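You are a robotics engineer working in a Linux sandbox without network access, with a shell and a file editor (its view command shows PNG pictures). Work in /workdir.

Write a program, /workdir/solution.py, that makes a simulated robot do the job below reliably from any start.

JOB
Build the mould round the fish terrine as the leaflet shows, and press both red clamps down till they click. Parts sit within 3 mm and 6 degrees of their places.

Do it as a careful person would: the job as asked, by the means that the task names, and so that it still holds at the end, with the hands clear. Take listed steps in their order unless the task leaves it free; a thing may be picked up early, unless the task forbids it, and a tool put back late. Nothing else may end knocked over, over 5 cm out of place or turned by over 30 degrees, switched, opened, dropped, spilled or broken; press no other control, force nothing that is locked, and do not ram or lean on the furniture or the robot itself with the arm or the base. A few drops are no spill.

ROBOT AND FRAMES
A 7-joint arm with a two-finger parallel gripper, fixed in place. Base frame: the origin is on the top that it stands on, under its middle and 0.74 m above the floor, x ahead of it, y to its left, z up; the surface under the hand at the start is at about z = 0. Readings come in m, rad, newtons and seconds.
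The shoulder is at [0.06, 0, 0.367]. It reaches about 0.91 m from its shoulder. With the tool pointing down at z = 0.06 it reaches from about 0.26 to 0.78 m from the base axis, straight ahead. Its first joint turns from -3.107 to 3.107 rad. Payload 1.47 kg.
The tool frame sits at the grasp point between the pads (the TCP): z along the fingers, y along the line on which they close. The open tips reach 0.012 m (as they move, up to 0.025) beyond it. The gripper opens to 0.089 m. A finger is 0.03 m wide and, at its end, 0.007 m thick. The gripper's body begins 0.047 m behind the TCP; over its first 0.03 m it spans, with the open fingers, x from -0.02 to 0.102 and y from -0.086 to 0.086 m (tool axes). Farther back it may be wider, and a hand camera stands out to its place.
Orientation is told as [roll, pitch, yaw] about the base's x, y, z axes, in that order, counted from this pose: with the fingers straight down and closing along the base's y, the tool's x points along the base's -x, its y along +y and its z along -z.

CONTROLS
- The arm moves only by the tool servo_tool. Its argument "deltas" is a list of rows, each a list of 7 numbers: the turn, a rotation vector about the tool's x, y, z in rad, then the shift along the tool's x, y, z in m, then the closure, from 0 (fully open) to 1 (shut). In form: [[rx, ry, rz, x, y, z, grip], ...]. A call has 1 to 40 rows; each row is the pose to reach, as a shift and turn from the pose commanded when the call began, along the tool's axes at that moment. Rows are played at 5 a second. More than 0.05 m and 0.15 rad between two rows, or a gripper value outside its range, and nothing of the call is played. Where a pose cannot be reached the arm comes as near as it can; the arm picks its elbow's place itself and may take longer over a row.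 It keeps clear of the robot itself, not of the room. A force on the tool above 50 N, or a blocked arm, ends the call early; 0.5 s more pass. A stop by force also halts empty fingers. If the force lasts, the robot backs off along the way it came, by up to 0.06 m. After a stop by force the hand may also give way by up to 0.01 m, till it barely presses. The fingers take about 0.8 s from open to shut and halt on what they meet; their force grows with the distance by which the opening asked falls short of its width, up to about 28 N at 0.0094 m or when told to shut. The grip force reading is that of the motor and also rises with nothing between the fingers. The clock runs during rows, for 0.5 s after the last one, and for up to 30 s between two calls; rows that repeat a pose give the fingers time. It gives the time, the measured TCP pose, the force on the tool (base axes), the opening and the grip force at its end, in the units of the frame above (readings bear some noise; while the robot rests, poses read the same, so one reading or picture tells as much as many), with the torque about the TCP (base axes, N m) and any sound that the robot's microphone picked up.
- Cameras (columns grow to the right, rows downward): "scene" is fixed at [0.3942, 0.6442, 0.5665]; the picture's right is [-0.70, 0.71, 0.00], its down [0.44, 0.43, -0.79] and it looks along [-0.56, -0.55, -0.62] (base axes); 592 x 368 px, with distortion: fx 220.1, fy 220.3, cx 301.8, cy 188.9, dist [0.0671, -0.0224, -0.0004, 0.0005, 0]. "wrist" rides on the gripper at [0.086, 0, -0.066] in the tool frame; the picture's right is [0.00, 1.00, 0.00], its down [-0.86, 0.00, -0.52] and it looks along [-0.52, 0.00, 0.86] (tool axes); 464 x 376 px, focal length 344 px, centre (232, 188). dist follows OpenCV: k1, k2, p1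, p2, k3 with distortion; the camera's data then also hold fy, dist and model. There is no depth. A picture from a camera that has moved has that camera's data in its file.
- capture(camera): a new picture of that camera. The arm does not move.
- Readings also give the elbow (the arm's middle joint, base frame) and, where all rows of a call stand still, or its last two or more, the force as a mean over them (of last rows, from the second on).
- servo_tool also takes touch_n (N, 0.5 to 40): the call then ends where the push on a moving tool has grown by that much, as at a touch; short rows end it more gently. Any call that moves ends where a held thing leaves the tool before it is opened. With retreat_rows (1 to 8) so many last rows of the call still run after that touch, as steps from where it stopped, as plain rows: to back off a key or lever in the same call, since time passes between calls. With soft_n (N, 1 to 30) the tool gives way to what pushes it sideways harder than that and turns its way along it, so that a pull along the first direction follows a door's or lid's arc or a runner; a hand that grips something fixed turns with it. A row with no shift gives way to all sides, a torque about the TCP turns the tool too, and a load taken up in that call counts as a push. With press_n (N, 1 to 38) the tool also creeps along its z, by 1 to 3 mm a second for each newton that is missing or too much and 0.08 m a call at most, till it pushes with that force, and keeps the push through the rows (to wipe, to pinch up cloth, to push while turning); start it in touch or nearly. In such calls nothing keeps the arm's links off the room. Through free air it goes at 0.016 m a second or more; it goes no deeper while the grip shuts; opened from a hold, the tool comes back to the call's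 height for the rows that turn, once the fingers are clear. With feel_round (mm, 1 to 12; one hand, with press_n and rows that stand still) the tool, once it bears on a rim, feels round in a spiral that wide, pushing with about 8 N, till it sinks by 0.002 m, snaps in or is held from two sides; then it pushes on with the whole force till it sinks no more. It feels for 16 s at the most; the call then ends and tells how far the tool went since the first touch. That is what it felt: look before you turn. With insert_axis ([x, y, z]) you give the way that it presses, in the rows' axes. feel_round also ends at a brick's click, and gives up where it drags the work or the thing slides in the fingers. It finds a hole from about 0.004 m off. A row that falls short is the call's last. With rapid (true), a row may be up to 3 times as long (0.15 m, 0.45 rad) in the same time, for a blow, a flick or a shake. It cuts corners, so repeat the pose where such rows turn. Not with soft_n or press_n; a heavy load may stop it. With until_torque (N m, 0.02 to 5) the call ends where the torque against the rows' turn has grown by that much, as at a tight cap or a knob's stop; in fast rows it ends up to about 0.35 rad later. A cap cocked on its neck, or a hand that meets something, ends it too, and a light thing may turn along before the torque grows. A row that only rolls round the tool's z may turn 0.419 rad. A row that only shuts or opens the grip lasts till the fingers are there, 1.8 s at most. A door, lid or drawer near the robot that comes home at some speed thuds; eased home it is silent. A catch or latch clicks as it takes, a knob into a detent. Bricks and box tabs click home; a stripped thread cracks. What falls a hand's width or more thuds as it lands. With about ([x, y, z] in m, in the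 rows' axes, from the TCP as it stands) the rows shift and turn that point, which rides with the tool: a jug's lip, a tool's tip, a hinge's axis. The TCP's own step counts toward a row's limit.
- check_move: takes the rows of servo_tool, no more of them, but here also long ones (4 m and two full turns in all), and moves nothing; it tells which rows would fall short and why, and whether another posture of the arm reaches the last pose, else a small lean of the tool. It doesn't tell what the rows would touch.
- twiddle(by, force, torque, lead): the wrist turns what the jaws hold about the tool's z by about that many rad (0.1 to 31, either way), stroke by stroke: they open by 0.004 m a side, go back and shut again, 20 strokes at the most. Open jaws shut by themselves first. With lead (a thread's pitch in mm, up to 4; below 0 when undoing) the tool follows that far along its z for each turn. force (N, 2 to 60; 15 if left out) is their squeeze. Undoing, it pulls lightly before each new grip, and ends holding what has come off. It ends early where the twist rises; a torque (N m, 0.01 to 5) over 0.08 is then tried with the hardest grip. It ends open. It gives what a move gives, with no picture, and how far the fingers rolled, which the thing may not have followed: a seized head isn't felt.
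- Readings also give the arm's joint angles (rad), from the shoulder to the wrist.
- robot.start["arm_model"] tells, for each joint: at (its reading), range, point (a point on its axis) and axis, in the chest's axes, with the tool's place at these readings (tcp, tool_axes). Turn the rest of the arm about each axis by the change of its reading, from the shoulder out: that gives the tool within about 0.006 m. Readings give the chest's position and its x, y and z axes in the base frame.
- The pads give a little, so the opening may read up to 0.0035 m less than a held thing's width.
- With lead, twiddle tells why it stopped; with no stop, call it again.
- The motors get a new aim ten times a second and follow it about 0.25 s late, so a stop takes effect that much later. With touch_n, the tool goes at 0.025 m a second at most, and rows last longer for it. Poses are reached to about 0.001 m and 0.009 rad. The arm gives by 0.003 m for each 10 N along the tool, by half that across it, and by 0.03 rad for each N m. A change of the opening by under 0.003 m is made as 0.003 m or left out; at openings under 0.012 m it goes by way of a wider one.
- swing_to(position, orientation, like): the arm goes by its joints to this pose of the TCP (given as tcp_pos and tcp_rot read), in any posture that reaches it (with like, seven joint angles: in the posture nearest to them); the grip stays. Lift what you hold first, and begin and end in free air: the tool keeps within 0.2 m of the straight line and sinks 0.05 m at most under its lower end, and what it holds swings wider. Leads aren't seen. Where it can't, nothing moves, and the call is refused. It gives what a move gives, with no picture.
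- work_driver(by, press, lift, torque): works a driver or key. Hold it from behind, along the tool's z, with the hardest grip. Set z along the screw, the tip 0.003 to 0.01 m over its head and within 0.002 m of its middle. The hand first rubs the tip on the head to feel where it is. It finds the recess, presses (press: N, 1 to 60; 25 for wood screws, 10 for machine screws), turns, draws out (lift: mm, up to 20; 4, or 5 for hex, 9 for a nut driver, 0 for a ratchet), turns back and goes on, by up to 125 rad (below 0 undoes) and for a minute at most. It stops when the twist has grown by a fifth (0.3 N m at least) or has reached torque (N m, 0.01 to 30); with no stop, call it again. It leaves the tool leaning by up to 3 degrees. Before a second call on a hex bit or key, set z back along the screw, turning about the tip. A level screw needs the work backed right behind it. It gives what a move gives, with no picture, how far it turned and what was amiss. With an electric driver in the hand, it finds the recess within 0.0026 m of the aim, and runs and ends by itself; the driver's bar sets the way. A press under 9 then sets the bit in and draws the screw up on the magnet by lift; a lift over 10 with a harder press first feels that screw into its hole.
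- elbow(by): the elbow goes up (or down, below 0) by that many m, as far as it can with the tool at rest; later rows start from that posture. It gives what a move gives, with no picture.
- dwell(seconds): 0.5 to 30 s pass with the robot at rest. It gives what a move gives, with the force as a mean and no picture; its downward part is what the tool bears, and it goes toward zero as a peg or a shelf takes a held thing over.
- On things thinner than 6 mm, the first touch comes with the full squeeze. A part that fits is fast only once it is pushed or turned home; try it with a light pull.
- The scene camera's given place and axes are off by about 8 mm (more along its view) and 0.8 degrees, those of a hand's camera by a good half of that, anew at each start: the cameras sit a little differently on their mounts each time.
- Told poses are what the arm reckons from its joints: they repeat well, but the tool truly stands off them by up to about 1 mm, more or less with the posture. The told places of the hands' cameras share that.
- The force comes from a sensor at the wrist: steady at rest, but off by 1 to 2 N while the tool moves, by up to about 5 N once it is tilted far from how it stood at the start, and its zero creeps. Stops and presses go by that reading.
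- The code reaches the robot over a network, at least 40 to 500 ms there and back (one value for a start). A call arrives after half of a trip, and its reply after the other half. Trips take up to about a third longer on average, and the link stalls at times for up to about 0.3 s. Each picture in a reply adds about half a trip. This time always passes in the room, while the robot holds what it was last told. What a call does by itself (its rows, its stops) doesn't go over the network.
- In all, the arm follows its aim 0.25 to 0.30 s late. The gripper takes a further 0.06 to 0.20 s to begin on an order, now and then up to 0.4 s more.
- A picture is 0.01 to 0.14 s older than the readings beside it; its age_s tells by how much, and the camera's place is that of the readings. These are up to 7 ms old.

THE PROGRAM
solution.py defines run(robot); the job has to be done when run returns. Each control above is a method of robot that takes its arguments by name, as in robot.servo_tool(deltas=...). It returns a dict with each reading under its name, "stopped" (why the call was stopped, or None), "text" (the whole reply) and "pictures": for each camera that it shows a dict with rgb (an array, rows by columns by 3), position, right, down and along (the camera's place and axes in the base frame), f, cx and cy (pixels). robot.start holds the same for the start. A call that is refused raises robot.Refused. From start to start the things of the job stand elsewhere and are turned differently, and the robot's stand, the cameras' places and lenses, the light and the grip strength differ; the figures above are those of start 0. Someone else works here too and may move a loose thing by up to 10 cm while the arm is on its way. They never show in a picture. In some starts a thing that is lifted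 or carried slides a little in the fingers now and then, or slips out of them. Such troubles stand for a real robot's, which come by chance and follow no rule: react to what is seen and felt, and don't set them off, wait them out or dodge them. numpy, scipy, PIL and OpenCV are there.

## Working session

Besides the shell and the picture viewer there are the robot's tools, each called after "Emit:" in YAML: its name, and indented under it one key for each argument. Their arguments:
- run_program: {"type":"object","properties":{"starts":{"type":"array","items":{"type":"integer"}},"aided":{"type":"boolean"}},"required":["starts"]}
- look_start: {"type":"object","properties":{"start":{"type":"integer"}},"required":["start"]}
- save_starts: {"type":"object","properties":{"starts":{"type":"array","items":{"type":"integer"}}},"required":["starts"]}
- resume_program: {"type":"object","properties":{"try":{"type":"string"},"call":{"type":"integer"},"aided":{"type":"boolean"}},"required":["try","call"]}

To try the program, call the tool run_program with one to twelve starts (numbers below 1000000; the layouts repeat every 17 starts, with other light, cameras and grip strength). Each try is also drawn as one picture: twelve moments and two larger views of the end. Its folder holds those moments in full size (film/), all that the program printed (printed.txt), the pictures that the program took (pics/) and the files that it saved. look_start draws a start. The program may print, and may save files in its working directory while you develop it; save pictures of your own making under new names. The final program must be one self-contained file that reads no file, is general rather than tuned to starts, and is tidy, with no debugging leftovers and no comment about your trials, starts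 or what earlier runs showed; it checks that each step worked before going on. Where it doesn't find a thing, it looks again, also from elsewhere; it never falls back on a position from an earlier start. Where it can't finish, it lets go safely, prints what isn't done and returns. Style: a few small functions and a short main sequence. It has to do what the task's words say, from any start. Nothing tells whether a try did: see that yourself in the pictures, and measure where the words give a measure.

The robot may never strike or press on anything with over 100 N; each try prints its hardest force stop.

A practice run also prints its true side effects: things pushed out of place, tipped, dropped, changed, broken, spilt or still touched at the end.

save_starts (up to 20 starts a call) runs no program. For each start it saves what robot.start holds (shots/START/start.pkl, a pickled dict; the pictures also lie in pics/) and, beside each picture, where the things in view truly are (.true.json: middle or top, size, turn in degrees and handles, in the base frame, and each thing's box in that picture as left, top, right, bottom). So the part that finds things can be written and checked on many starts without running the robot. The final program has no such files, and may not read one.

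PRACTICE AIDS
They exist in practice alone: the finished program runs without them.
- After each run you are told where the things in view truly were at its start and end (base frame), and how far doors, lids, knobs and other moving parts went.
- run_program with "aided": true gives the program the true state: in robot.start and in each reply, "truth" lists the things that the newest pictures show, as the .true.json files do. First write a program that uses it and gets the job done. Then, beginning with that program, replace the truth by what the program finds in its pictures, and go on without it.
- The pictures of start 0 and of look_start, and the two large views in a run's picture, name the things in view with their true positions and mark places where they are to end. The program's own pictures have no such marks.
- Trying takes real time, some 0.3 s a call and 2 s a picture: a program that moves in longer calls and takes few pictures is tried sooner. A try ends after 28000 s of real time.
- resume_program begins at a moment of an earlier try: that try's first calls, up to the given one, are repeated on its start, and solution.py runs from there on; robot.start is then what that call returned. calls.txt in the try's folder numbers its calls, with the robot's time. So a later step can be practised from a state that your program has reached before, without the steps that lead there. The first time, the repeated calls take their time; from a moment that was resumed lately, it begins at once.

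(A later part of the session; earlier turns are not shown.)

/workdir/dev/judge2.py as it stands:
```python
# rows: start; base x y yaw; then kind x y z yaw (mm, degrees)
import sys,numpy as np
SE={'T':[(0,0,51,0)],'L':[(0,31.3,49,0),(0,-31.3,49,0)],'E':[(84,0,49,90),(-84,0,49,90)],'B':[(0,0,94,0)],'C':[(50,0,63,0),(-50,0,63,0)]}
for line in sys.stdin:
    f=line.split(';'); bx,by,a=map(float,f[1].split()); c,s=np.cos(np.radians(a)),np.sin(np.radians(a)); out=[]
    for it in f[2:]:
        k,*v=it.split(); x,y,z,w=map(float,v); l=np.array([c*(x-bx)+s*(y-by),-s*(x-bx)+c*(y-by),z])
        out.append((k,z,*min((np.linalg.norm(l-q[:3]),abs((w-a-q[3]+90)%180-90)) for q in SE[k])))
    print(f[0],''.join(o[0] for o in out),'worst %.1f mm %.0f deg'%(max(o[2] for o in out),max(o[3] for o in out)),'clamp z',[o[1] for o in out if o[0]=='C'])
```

View /workdir/v/a.png

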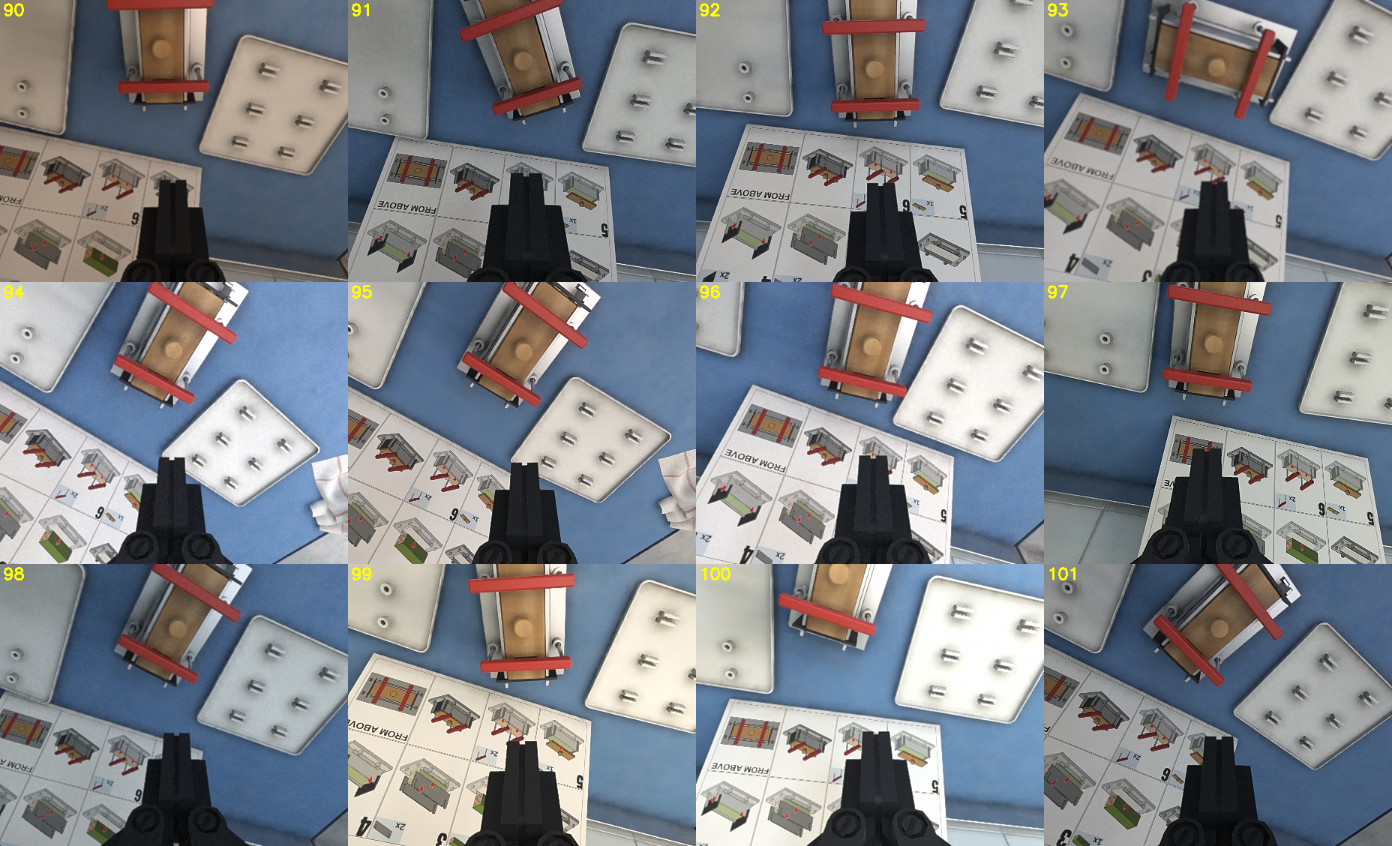

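Emit:
run_program:
  starts: [102,103,104,105,106,107,108,109,110,111,117,118]

```text
start 102: the program ran to its end; ended at 716 s after 340 calls; force stops 0; side effects: none; picture: runs/049_start102/film.png
truly, at the start (base frame, m): mould base middle [0.338, -0.028, 0.016], turned -141.0 degrees; long side plate middle [0.549, 0.131, 0.037], turned -135.0 degrees; end plate middle [0.538, 0.223, 0.037], turned -135.0 degrees; long side plate middle [0.6, 0.08, 0.037], turned -135.0 degrees; end plate middle [0.457, 0.141, 0.037], turned -135.0 degrees; fish terrine middle [0.124, -0.194, 0.029], turned -135.0 degrees; pressing board middle [0.178, -0.248, 0.022], turned -135.0 degrees; bridge clamp middle [0.221, -0.292, 0.051], turned -45.0 degrees; bridge clamp middle [0.258, -0.328, 0.051], turned -45.0 degrees; plate drainer middle [0.549, 0.131, 0.01], turned -135.0 degrees; terrine mould leaflet middle [0.549, -0.272, 0.133], turned -135.0 degrees
truly, at the end (base frame, m): mould base middle [0.338, -0.028, 0.016], turned -141.0 degrees; long side plate middle [0.357, -0.052, 0.049], turned -141.0 degrees; end plate middle [0.272, -0.08, 0.049], turned 128.0 degrees; long side plate middle [0.319, -0.003, 0.049], turned -141.0 degrees; end plate middle [0.404, 0.025, 0.049], turned 128.0 degrees; fish terrine middle [0.339, -0.027, 0.051], turned -142.0 degrees; pressing board middle [0.338, -0.028, 0.094], turned -140.0 degrees; bridge clamp middle [0.377, 0.003, 0.063], turned 39.0 degrees; bridge clamp middle [0.299, -0.059, 0.063], turned 39.0 degrees; terrine mould leaflet middle [0.549, -0.272, 0.133], turned -135.0 degrees; terrine tray middle [0.186, -0.257, 0.009], turned -135.0 degrees; plate drainer middle [0.549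, 0.131, 0.01], turned -135.0 degrees

start 103: the program ran to its end; ended at 626 s after 339 calls; force stops 0; side effects: none; picture: runs/049_start103/film.png
truly, at the start (base frame, m): mould base middle [0.396, -0.205, 0.016], turned -94.0 degrees; long side plate middle [0.654, -0.333, 0.037], turned 174.0 degrees; end plate middle [0.72, -0.268, 0.037], turned 174.0 degrees; long side plate middle [0.646, -0.404, 0.037], turned 174.0 degrees; end plate middle [0.604, -0.255, 0.037], turned 174.0 degrees; fish terrine middle [0.15, -0.225, 0.029], turned 180.0 degrees; pressing board middle [0.15, -0.301, 0.022], turned 180.0 degrees; bridge clamp middle [0.15, -0.363, 0.051], turned -90.0 degrees; bridge clamp middle [0.15, -0.415, 0.051], turned -90.0 degrees
truly, at the end (base frame, m): mould base middle [0.396, -0.205, 0.016], turned -94.0 degrees; long side plate middle [0.427, -0.208, 0.049], turned 86.0 degrees; end plate middle [0.39, -0.289, 0.049], turned 175.0 degrees; long side plate middle [0.365, -0.203, 0.049], turned -94.0 degrees; end plate middle [0.402, -0.121, 0.049], turned 176.0 degrees; fish terrine middle [0.395, -0.203, 0.051], turned -94.0 degrees; pressing board middle [0.396, -0.206, 0.094], turned -94.0 degrees; bridge clamp middle [0.392, -0.255, 0.063], turned -94.0 degrees; bridge clamp middle [0.4, -0.155, 0.063], turned -94.0 degrees; terrine tray middle [0.15, -0.31, 0.009], turned 180.0 degrees; terrine mould leaflet middle [0.413, -0.584, 0.133], turned 179.0 degrees; plate drainer middle [0.654, -0.333, 0.01], turned 174.0 degrees

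start 104: the program ran to its end; ended at 773 s after 363 calls; force stops 0; side effects: none; picture: runs/049_start104/film.png
truly, at the start (base frame, m): mould base middle [0.433, -0.172, 0.016], turned 174.0 degrees; long side plate middle [0.69, -0.293, 0.037], turned 180.0 degrees; end plate middle [0.748, -0.221, 0.037], turned 180.0 degrees; long side plate middle [0.69, -0.365, 0.037], turned 180.0 degrees; end plate middle [0.632, -0.221, 0.037], turned 180.0 degrees; fish terrine middle [0.156, -0.221, 0.029], turned -179.0 degrees; pressing board middle [0.157, -0.297, 0.022], turned -179.0 degrees; bridge clamp middle [0.158, -0.358, 0.051], turned -89.0 degrees; bridge clamp middle [0.159, -0.41, 0.051], turned -89.0 degrees
truly, at the end (base frame, m): mould base middle [0.433, -0.172, 0.016], turned 174.0 degrees; long side plate middle [0.436, -0.141, 0.049], turned 174.0 degrees; end plate middle [0.517, -0.181, 0.049], turned -96.0 degrees; long side plate middle [0.429, -0.203, 0.049], turned 174.0 degrees; end plate middle [0.349, -0.163, 0.049], turned -96.0 degrees; fish terrine middle [0.433, -0.172, 0.051], turned 174.0 degrees; pressing board middle [0.433, -0.172, 0.094], turned 174.0 degrees; bridge clamp middle [0.383, -0.167, 0.063], turned -6.0 degrees; bridge clamp middle [0.483, -0.178, 0.063], turned -6.0 degrees; plate drainer middle [0.69, -0.293, 0.01], turned 180.0 degrees; terrine mould leaflet middle [0.477, -0.568, 0.133], turned 179.0 degrees

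start 105: the program ran to its end; ended at 765 s after 419 calls; force stops 0; side effects: none; picture: runs/049_start105/film.png
truly, at the start (base frame, m): mould base middle [0.213, 0.364, 0.016], turned 157.0 degrees; long side plate middle [0.259, 0.627, 0.037], turned -101.0 degrees; end plate middle [0.199, 0.697, 0.037], turned -101.0 degrees; long side plate middle [0.33, 0.613, 0.037], turned -101.0 degrees; end plate middle [0.178, 0.583, 0.037], turned -101.0 degrees; fish terrine middle [0.172, 0.108, 0.029], turned -89.0 degrees; pressing board middle [0.248, 0.108, 0.022], turned -89.0 degrees; bridge clamp middle [0.309, 0.109, 0.051], turned 1.0 degrees; bridge clamp middle [0.361, 0.109, 0.051], turned 1.0 degrees
truly, at the end (base frame, m): mould base middle [0.213, 0.364, 0.016], turned 157.0 degrees; long side plate middle [0.225, 0.393, 0.049], turned -24.0 degrees; end plate middle [0.29, 0.331, 0.049], turned -113.0 degrees; long side plate middle [0.201, 0.336, 0.049], turned -24.0 degrees; end plate middle [0.136, 0.398, 0.049], turned -113.0 degrees; pressing board middle [0.213, 0.365, 0.094], turned 156.0 degrees; bridge clamp middle [0.167, 0.384, 0.063], turned -23.0 degrees; bridge clamp middle [0.259, 0.344, 0.063], turned -23.0 degrees; terrine mould leaflet middle [0.532, 0.289, 0.133], turned -89.0 degrees; terrine tray middle [0.301, 0.107, 0.009], turned -90.0 degrees; plate drainer middle [0.259, 0.627, 0.01], turned -101.0 degrees

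start 106: the program ran to its end; ended at 701 s after 366 calls; force stops 0; side effects: none; picture: runs/049_start106/film.png
truly, at the start (base frame, m): mould base middle [0.41, 0.077, 0.016], turned 119.0 degrees; long side plate middle [0.619, 0.218, 0.037], turned -134.0 degrees; end plate middle [0.607, 0.31, 0.037], turned -134.0 degrees; long side plate middle [0.67, 0.168, 0.037], turned -134.0 degrees; end plate middle [0.526, 0.226, 0.037], turned -134.0 degrees; fish terrine middle [0.194, -0.053, 0.029], turned -135.0 degrees; pressing board middle [0.248, -0.107, 0.022], turned -135.0 degrees; bridge clamp middle [0.292, -0.15, 0.051], turned -45.0 degrees; bridge clamp middle [0.328, -0.187, 0.051], turned -45.0 degrees; terrine tray middle [0.257, -0.115, 0.009], turned -135.0 degrees; terrine mould leaflet middle [0.658, -0.084, 0.133], turned -134.0 degrees
truly, at the end (base frame, m): mould base middle [0.41, 0.077, 0.016], turned 119.0 degrees; long side plate middle [0.438, 0.092, 0.049], turned -61.0 degrees; end plate middle [0.452, 0.003, 0.049], turned -151.0 degrees; long side plate middle [0.384, 0.062, 0.049], turned -61.0 degrees; end plate middle [0.369, 0.15, 0.049], turned -151.0 degrees; pressing board middle [0.411, 0.076, 0.094], turned -61.0 degrees; bridge clamp middle [0.435, 0.033, 0.063], turned -61.0 degrees; bridge clamp middle [0.386, 0.12, 0.063], turned -61.0 degrees; terrine mould leaflet middle [0.658, -0.084, 0.133], turned -134.0 degrees; terrine tray middle [0.272, -0.132, 0.009], turned -135.0 degrees; plate drainer middle [0.619, 0.218, 0.01], turned -134.0 degrees

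start 107: the program ran to its end; ended at 700 s after 364 calls; force stops 0; side effects: none; picture: runs/049_start107/film.png
truly, at the start (base frame, m): mould base middle [0.334, 0.003, 0.016], turned -29.0 degrees; long side plate middle [0.562, 0.117, 0.037], turned -135.0 degrees; end plate middle [0.551, 0.209, 0.037], turned -135.0 degrees; long side plate middle [0.613, 0.066, 0.037], turned -135.0 degrees; end plate middle [0.47, 0.126, 0.037], turned -135.0 degrees; fish terrine middle [0.145, -0.175, 0.029], turned -136.0 degrees; pressing board middle [0.198, -0.23, 0.022], turned -136.0 degrees; bridge clamp middle [0.241, -0.274, 0.051], turned -46.0 degrees; bridge clamp middle [0.278, -0.311, 0.051], turned -46.0 degrees; terrine mould leaflet middle [0.521, -0.282, 0.133], turned -135.0 degrees; terrine tray middle [0.207, -0.238, 0.009], turned -136.0 degrees
truly, at the end (base frame, m): mould base middle [0.334, 0.003, 0.016], turned -29.0 degrees; long side plate middle [0.349, 0.03, 0.049], turned 151.0 degrees; end plate middle [0.407, -0.038, 0.049], turned -119.0 degrees; long side plate middle [0.319, -0.024, 0.049], turned 151.0 degrees; end plate middle [0.261, 0.044, 0.049], turned -119.0 degrees; pressing board middle [0.334, 0.004, 0.094], turned -29.0 degrees; bridge clamp middle [0.291, 0.028, 0.063], turned -29.0 degrees; bridge clamp middle [0.378, -0.021, 0.063], turned -29.0 degrees; terrine mould leaflet middle [0.521, -0.282, 0.133], turned -135.0 degrees; plate drainer middle [0.562, 0.117, 0.01], turned -135.0 degrees; terrine tray middle [0.21, -0.245, 0.009], turned -137.0 degrees

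start 108: the program ran to its end; ended at 661 s after 375 calls; force stops 0; side effects: none; picture: runs/049_start108/film.png
truly, at the start (base frame, m): mould base middle [0.384, -0.005, 0.016], turned -13.0 degrees; long side plate middle [0.602, 0.157, 0.037], turned -131.0 degrees; end plate middle [0.586, 0.248, 0.037], turned -131.0 degrees; long side plate middle [0.656, 0.109, 0.037], turned -131.0 degrees; end plate middle [0.51, 0.16, 0.037], turned -131.0 degrees; fish terrine middle [0.158, -0.156, 0.029], turned -133.0 degrees; pressing board middle [0.213, -0.208, 0.022], turned -133.0 degrees; bridge clamp middle [0.257, -0.251, 0.051], turned -43.0 degrees; bridge clamp middle [0.295, -0.286, 0.051], turned -43.0 degrees; terrine mould leaflet middle [0.607, -0.202, 0.133], turned -132.0 degrees; plate drainer middle [0.602, 0.157, 0.01], turned -131.0 degrees; terrine tray middle [0.221, -0.216, 0.009], turned -133.0 degrees
truly, at the end (base frame, m): mould base middle [0.384, -0.005, 0.016], turned -13.0 degrees; long side plate middle [0.391, 0.026, 0.049], turned 167.0 degrees; end plate middle [0.302, 0.014, 0.049], turned -102.0 degrees; long side plate middle [0.378, -0.035, 0.049], turned 167.0 degrees; end plate middle [0.466, -0.023, 0.049], turned -102.0 degrees; fish terrine middle [0.385, -0.005, 0.051], turned -13.0 degrees; pressing board middle [0.384, -0.005, 0.094], turned -12.0 degrees; bridge clamp middle [0.335, 0.006, 0.063], turned -13.0 degrees; bridge clamp middle [0.433, -0.016, 0.063], turned -13.0 degrees; terrine mould leaflet middle [0.608, -0.202, 0.133], turned -132.0 degrees; plate drainer middle [0.602, 0.157, 0.01], turned -131.0 degrees; terrine tray middle [0.252, -0.246, 0.009], turned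 -134.0 degrees

start 109: the program ran to its end; ended at 663 s after 339 calls; force stops 0; side effects: none; picture: runs/049_start109/film.png
truly, at the start (base frame, m): mould base middle [0.307, -0.319, 0.016], turned -82.0 degrees; long side plate middle [0.564, -0.294, 0.037], turned 176.0 degrees; end plate middle [0.627, -0.226, 0.037], turned 176.0 degrees; long side plate middle [0.559, -0.365, 0.037], turned 176.0 degrees; end plate middle [0.512, -0.217, 0.037], turned 176.0 degrees; fish terrine middle [0.05, -0.225, 0.029], turned 180.0 degrees; pressing board middle [0.05, -0.301, 0.022], turned 180.0 degrees; bridge clamp middle [0.05, -0.363, 0.051], turned -90.0 degrees; bridge clamp middle [0.05, -0.415, 0.051], turned -90.0 degrees; plate drainer middle [0.564, -0.294, 0.01], turned 176.0 degrees; terrine mould leaflet middle [0.296, -0.574, 0.133], turned 179.0 degrees
truly, at the end (base frame, m): mould base middle [0.307, -0.319, 0.016], turned -82.0 degrees; long side plate middle [0.338, -0.314, 0.049], turned 98.0 degrees; end plate middle [0.319, -0.402, 0.049], turned -172.0 degrees; long side plate middle [0.276, -0.323, 0.049], turned 98.0 degrees; end plate middle [0.295, -0.236, 0.049], turned -172.0 degrees; fish terrine middle [0.307, -0.319, 0.051], turned -82.0 degrees; pressing board middle [0.308, -0.319, 0.094], turned -82.0 degrees; bridge clamp middle [0.3, -0.269, 0.063], turned -82.0 degrees; bridge clamp middle [0.314, -0.368, 0.063], turned -82.0 degrees; terrine mould leaflet middle [0.296, -0.574, 0.133], turned 179.0 degrees; plate drainer middle [0.564, -0.294, 0.01], turned 176.0 degrees; terrine tray middle [0.05, -0.313, 0.009], turned 180.0 degrees

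start 110: the program ran to its end; ended at 742 s after 390 calls; force stops 0; side effects: none; picture: runs/049_start110/film.png
truly, at the start (base frame, m): mould base middle [0.491, 0.042, 0.016], turned -132.0 degrees; long side plate middle [0.657, 0.241, 0.037], turned -137.0 degrees; end plate middle [0.65, 0.333, 0.037], turned -137.0 degrees; long side plate middle [0.706, 0.188, 0.037], turned -137.0 degrees; end plate middle [0.565, 0.254, 0.037], turned -137.0 degrees; fish terrine middle [0.23, -0.088, 0.029], turned -135.0 degrees; pressing board middle [0.284, -0.142, 0.022], turned -135.0 degrees; bridge clamp middle [0.327, -0.186, 0.051], turned -45.0 degrees; bridge clamp middle [0.364, -0.222, 0.051], turned -45.0 degrees; terrine mould leaflet middle [0.672, -0.133, 0.133], turned -136.0 degrees; terrine tray middle [0.292, -0.151, 0.009], turned -135.0 degrees
truly, at the end (base frame, m): mould base middle [0.491, 0.042, 0.016], turned -132.0 degrees; long side plate middle [0.514, 0.021, 0.049], turned -132.0 degrees; end plate middle [0.435, -0.021, 0.049], turned 138.0 degrees; long side plate middle [0.467, 0.063, 0.049], turned -132.0 degrees; end plate middle [0.547, 0.105, 0.049], turned 138.0 degrees; pressing board middle [0.489, 0.043, 0.094], turned -132.0 degrees; bridge clamp middle [0.524, 0.079, 0.063], turned 48.0 degrees; bridge clamp middle [0.458, 0.004, 0.063], turned 48.0 degrees; terrine mould leaflet middle [0.672, -0.133, 0.133], turned -136.0 degrees; terrine tray middle [0.292, -0.151, 0.009], turned -135.0 degrees; plate drainer middle [0.657, 0.241, 0.01], turned -137.0 degrees
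the clamp slipped out; trying again

start 111: the program ran to its end; ended at 694 s after 340 calls; force stops 0; side effects: none; picture: runs/049_start111/film.png
truly, at the start (base frame, m): mould base middle [0.217, 0.41, 0.016], turned -172.0 degrees; long side plate middle [0.321, 0.667, 0.037], turned -92.0 degrees; end plate middle [0.251, 0.728, 0.037], turned -92.0 degrees; long side plate middle [0.393, 0.665, 0.037], turned -92.0 degrees; end plate middle [0.246, 0.612, 0.037], turned -92.0 degrees; fish terrine middle [0.22, 0.172, 0.029], turned -90.0 degrees; pressing board middle [0.296, 0.172, 0.022], turned -90.0 degrees; bridge clamp middle [0.358, 0.172, 0.051], turned 0.0 degrees; bridge clamp middle [0.41, 0.172, 0.051], turned 0.0 degrees
truly, at the end (base frame, m): mould base middle [0.217, 0.41, 0.016], turned -172.0 degrees; long side plate middle [0.221, 0.379, 0.049], turned -172.0 degrees; end plate middle [0.134, 0.398, 0.049], turned -82.0 degrees; long side plate middle [0.213, 0.44, 0.049], turned 8.0 degrees; end plate middle [0.3, 0.421, 0.049], turned -82.0 degrees; fish terrine middle [0.217, 0.409, 0.051], turned 8.0 degrees; pressing board middle [0.218, 0.409, 0.094], turned -172.0 degrees; bridge clamp middle [0.167, 0.403, 0.063], turned 8.0 degrees; bridge clamp middle [0.266, 0.417, 0.063], turned 8.0 degrees; terrine tray middle [0.308, 0.172, 0.009], turned -90.0 degrees; plate drainer middle [0.321, 0.667, 0.01], turned -92.0 degrees

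start 117: the program ran to its end; ended at 632 s after 339 calls; force stops 0; side effects: none; picture: runs/049_start117/film.png
truly, at the start (base frame, m): mould base middle [0.287, -0.016, 0.016], turned 126.0 degrees; long side plate middle [0.535, 0.087, 0.037], turned -136.0 degrees; end plate middle [0.528, 0.179, 0.037], turned -136.0 degrees; long side plate middle [0.585, 0.035, 0.037], turned -136.0 degrees; end plate middle [0.444, 0.098, 0.037], turned -136.0 degrees; fish terrine middle [0.13, -0.187, 0.029], turned -135.0 degrees; pressing board middle [0.184, -0.241, 0.022], turned -135.0 degrees; bridge clamp middle [0.227, -0.284, 0.051], turned -45.0 degrees; bridge clamp middle [0.264, -0.321, 0.051], turned -45.0 degrees; plate drainer middle [0.535, 0.087, 0.01], turned -136.0 degrees
truly, at the end (base frame, m): mould base middle [0.287, -0.016, 0.016], turned 126.0 degrees; long side plate middle [0.312, 0.002, 0.049], turned 126.0 degrees; end plate middle [0.337, -0.084, 0.049], turned -144.0 degrees; long side plate middle [0.262, -0.035, 0.049], turned 126.0 degrees; end plate middle [0.237, 0.052, 0.049], turned -144.0 degrees; pressing board middle [0.288, -0.016, 0.094], turned -54.0 degrees; bridge clamp middle [0.316, -0.056, 0.063], turned -54.0 degrees; bridge clamp middle [0.257, 0.024, 0.063], turned -54.0 degrees; terrine mould leaflet middle [0.551, -0.251, 0.133], turned -134.0 degrees; plate drainer middle [0.535, 0.087, 0.01], turned -136.0 degrees; terrine tray middle [0.192, -0.249, 0.009], turned -135.0 degrees

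start 118: the program ran to its end; ended at 839 s after 373 calls; force stops 0; side effects: none; picture: runs/049_start118/film.png
truly, at the start (base frame, m): mould base middle [0.277, 0.414, 0.016], turned -17.0 degrees; long side plate middle [0.329, 0.671, 0.037], turned -97.0 degrees; end plate middle [0.265, 0.737, 0.037], turned -97.0 degrees; long side plate middle [0.4, 0.661, 0.037], turned -97.0 degrees; end plate middle [0.25, 0.622, 0.037], turned -97.0 degrees; fish terrine middle [0.225, 0.15, 0.029], turned -90.0 degrees; pressing board middle [0.301, 0.15, 0.022], turned -90.0 degrees; bridge clamp middle [0.363, 0.15, 0.051], turned 0.0 degrees; bridge clamp middle [0.414, 0.15, 0.051], turned 0.0 degrees; terrine mould leaflet middle [0.574, 0.374, 0.133], turned -90.0 degrees; terrine tray middle [0.313, 0.15, 0.009], turned -90.0 degrees
truly, at the end (base frame, m): mould base middle [0.277, 0.414, 0.016], turned -17.0 degrees; long side plate middle [0.286, 0.444, 0.049], turned -17.0 degrees; end plate middle [0.358, 0.39, 0.049], turned -107.0 degrees; long side plate middle [0.268, 0.384, 0.049], turned -17.0 degrees; end plate middle [0.197, 0.438, 0.049], turned -107.0 degrees; pressing board middle [0.278, 0.414, 0.094], turned 163.0 degrees; bridge clamp middle [0.325, 0.4, 0.063], turned -17.0 degrees; bridge clamp middle [0.229, 0.428, 0.063], turned -17.0 degrees; terrine mould leaflet middle [0.574, 0.374, 0.133], turned -90.0 degrees; terrine tray middle [0.313, 0.15, 0.009], turned -90.0 degrees; plate drainer middle [0.329, 0.671, 0.01], turned -97.0 degrees
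```

```bash
cd /workdir && python dev/judge2.py <<'E'
102;338 -28 -141;L 357 -52 49 -141;E 272 -80 49 128;L 319 -3 49 -141;E 404 25 49 128;T 339 -27 51 -142;B 338 -28 94 -140;C 377 3 63 39;C 299 -59 63 39
103;396 -205 -94;L 427 -208 49 86;E 390 -289 49 175;L 365 -203 49 -94;E 402 -121 49 176;T 395 -203 51 -94;B 396 -206 94 -94;C 392 -255 63 -94;C 400 -155 63 -94
104;433 -172 174;L 436 -141 49 174;E 517 -181 49 -96;L 429 -203 49 174;E 349 -163 49 -96;T 433 -172 51 174;B 433 -172 94 174;C 383 -167 63 -6;C 483 -178 63 -6
105;213 364 157;L 225 393 49 -24;E 290 331 49 -113;L 201 336 49 -24;E 136 398 49 -113;B 213 365 94 156;C 167 384 63 -23;C 259 344 63 -23
106;410 77 119;L 438 92 49 -61;E 452 3 49 -151;L 384 62 49 -61;E 369 150 49 -151;B 411 76 94 -61;C 435 33 63 -61;C 386 120 63 -61
107;334 3 -29;L 349 30 49 151;E 407 -38 49 -119;L 319 -24 49 151;E 261 44 49 -119;B 334 4 94 -29;C 291 28 63 -29;C 378 -21 63 -29
108;384 -5 -13;L 391 26 49 167;E 302 14 49 -102;L 378 -35 49 167;E 466 -23 49 -102;T 385 -5 51 -13;B 384 -5 94 -12;C 335 6 63 -13;C 433 -16 63 -13
109;307 -319 -82;L 338 -314 49 98;E 319 -402 49 -172;L 276 -323 49 98;E 295 -236 49 -172;T 307 -319 51 -82;B 308 -319 94 -82;C 300 -269 63 -82;C 314 -368 63 -82
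110;491 42 -132;L 514 21 49 -132;E 435 -21 49 138;L 467 63 49 -132;E 547 105 49 138;B 489 43 94 -132;C 524 79 63 48;C 458 4 63 48
111;217 410 -172;L 221 379 49 -172;E 134 398 49 -82;L 213 440 49 8;E 300 421 49 -82;T 217 409 51 8;B 218 409 94 -172;C 167 403 63 8;C 266 417 63 8
117;287 -16 126;L 312 2 49 126;E 337 -84 49 -144;L 262 -35 49 126;E 237 52 49 -144;B 288 -16 94 -54;C 316 -56 63 -54;C 257 24 63 -54
118;277 414 -17;L 286 444 49 -17;E 358 390 49 -107;L 268 384 49 -17;E 197 438 49 -107;B 278 414 94 163;C 325 400 63 -17;C 229 428 63 -17
E
for d in runs/048_* runs/049_*; do [ -s $d/printed.txt ] && echo "$d: $(tr '\n' '|' < $d/printed.txt)"; done
cmp solution.py dev/final_048.py && cmp solution.py runs/049_start118/solution.py && echo same; awk 'length>120' solution.py; grep -n -E "^(import|from) " solution.py; tail -16 solution.py
python - <<'E'
import cv2,glob,numpy as np,os
ims=[]
for n in (102,103,104,105,106,107,108,109,110,111,117,118):
    p=sorted(glob.glob(f'/workdir/runs/049_start{n}/film/*.png'))[-1]; i=cv2.imread(p); cv2.putText(i,str(n),(4,50),0,0.9,(0,255,255),2); ims.append(cv2.resize(i,(460,288)))
cv2.imwrite('/workdir/v/a.png',np.vstack([np.hstack(ims[k:k+3]) for k in (0,3,6,9)]))
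E
```

```text
102 LELETBCC worst 1.4 mm 1 deg clamp z [63.0, 63.0]
103 LELETBCC worst 2.2 mm 1 deg clamp z [63.0, 63.0]
104 LELETBCC worst 0.8 mm 0 deg clamp z [63.0, 63.0]
105 LELEBCC worst 1.2 mm 1 deg clamp z [63.0, 63.0]
106 LELEBCC worst 1.4 mm 0 deg clamp z [63.0, 63.0]
107 LELEBCC worst 1.1 mm 0 deg clamp z [63.0, 63.0]
108 LELETBCC worst 1.2 mm 1 deg clamp z [63.0, 63.0]
109 LELETBCC worst 1.0 mm 0 deg clamp z [63.0, 63.0]
110 LELEBCC worst 2.2 mm 0 deg clamp z [63.0, 63.0]
111 LELETBCC worst 1.4 mm 0 deg clamp z [63.0, 63.0]
117 LELEBCC worst 1.0 mm 0 deg clamp z [63.0, 63.0]
118 LELEBCC worst 1.0 mm 0 deg clamp z [63.0, 63.0]
runs/048_start101: the long plate slipped out; trying again|
runs/048_start91: the terrine slipped out; trying again|the long plate slipped out; trying again|
runs/048_start94: the fingers missed the pressing board; trying again|
runs/048_start96: the terrine slipped out; trying again|the terrine slipped out; trying again|
runs/049_start110: the clamp slipped out; trying again|
same
2:from dataclasses import dataclass, replace
3:from itertools import product
5:import cv2
6:import numpy as np
7:from scipy.spatial.transform import Rotation


def run(robot):
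    bench = Bench(robot)
    steps = [(bench.install, part, seat) for part in PARTS for seat in part.seats]
    steps += [(bench.fasten, part, seat) for _, part, seat in steps if part.shape is CLAMP]
    try:
        bench.survey()
        while steps:
            step, part, seat = steps[0]
            step(part, seat)
            steps.pop(0)
    except (Trouble, robot.Refused) as trouble:
        print(f"Stopped: {trouble}. Not done:", ", ".join(f"{s.__name__} {p.shape.name}" for s, p, _ in steps))
        bench.put_back()
    bench.rise()
```

View /workdir/v/a.png

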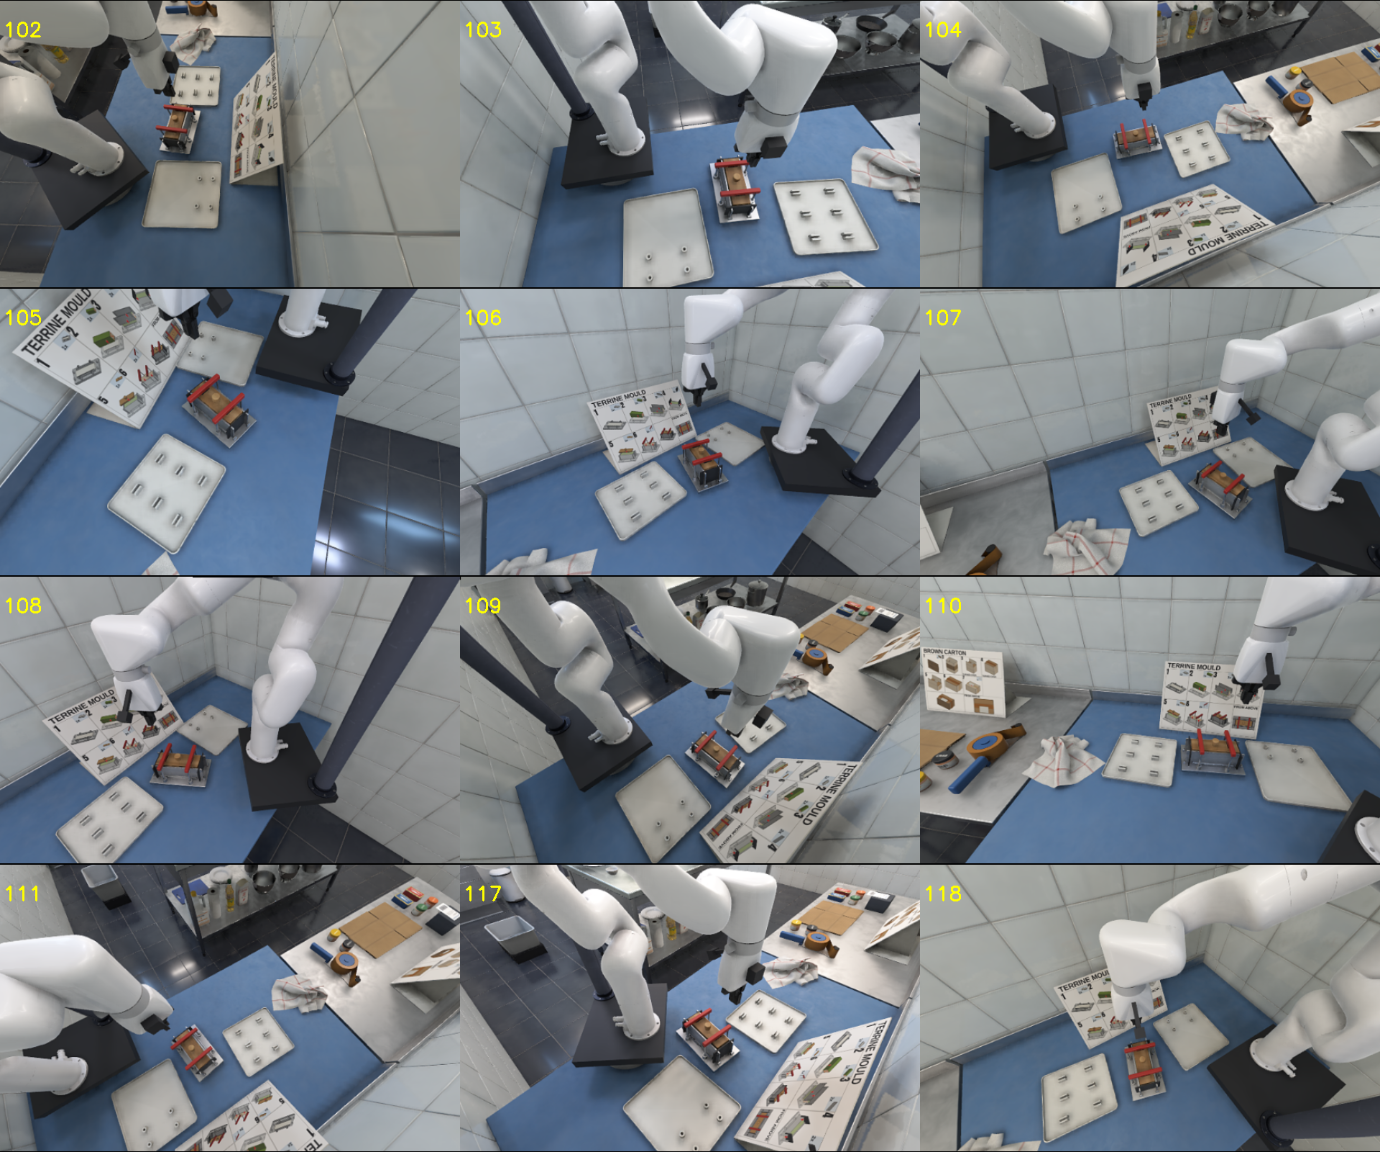

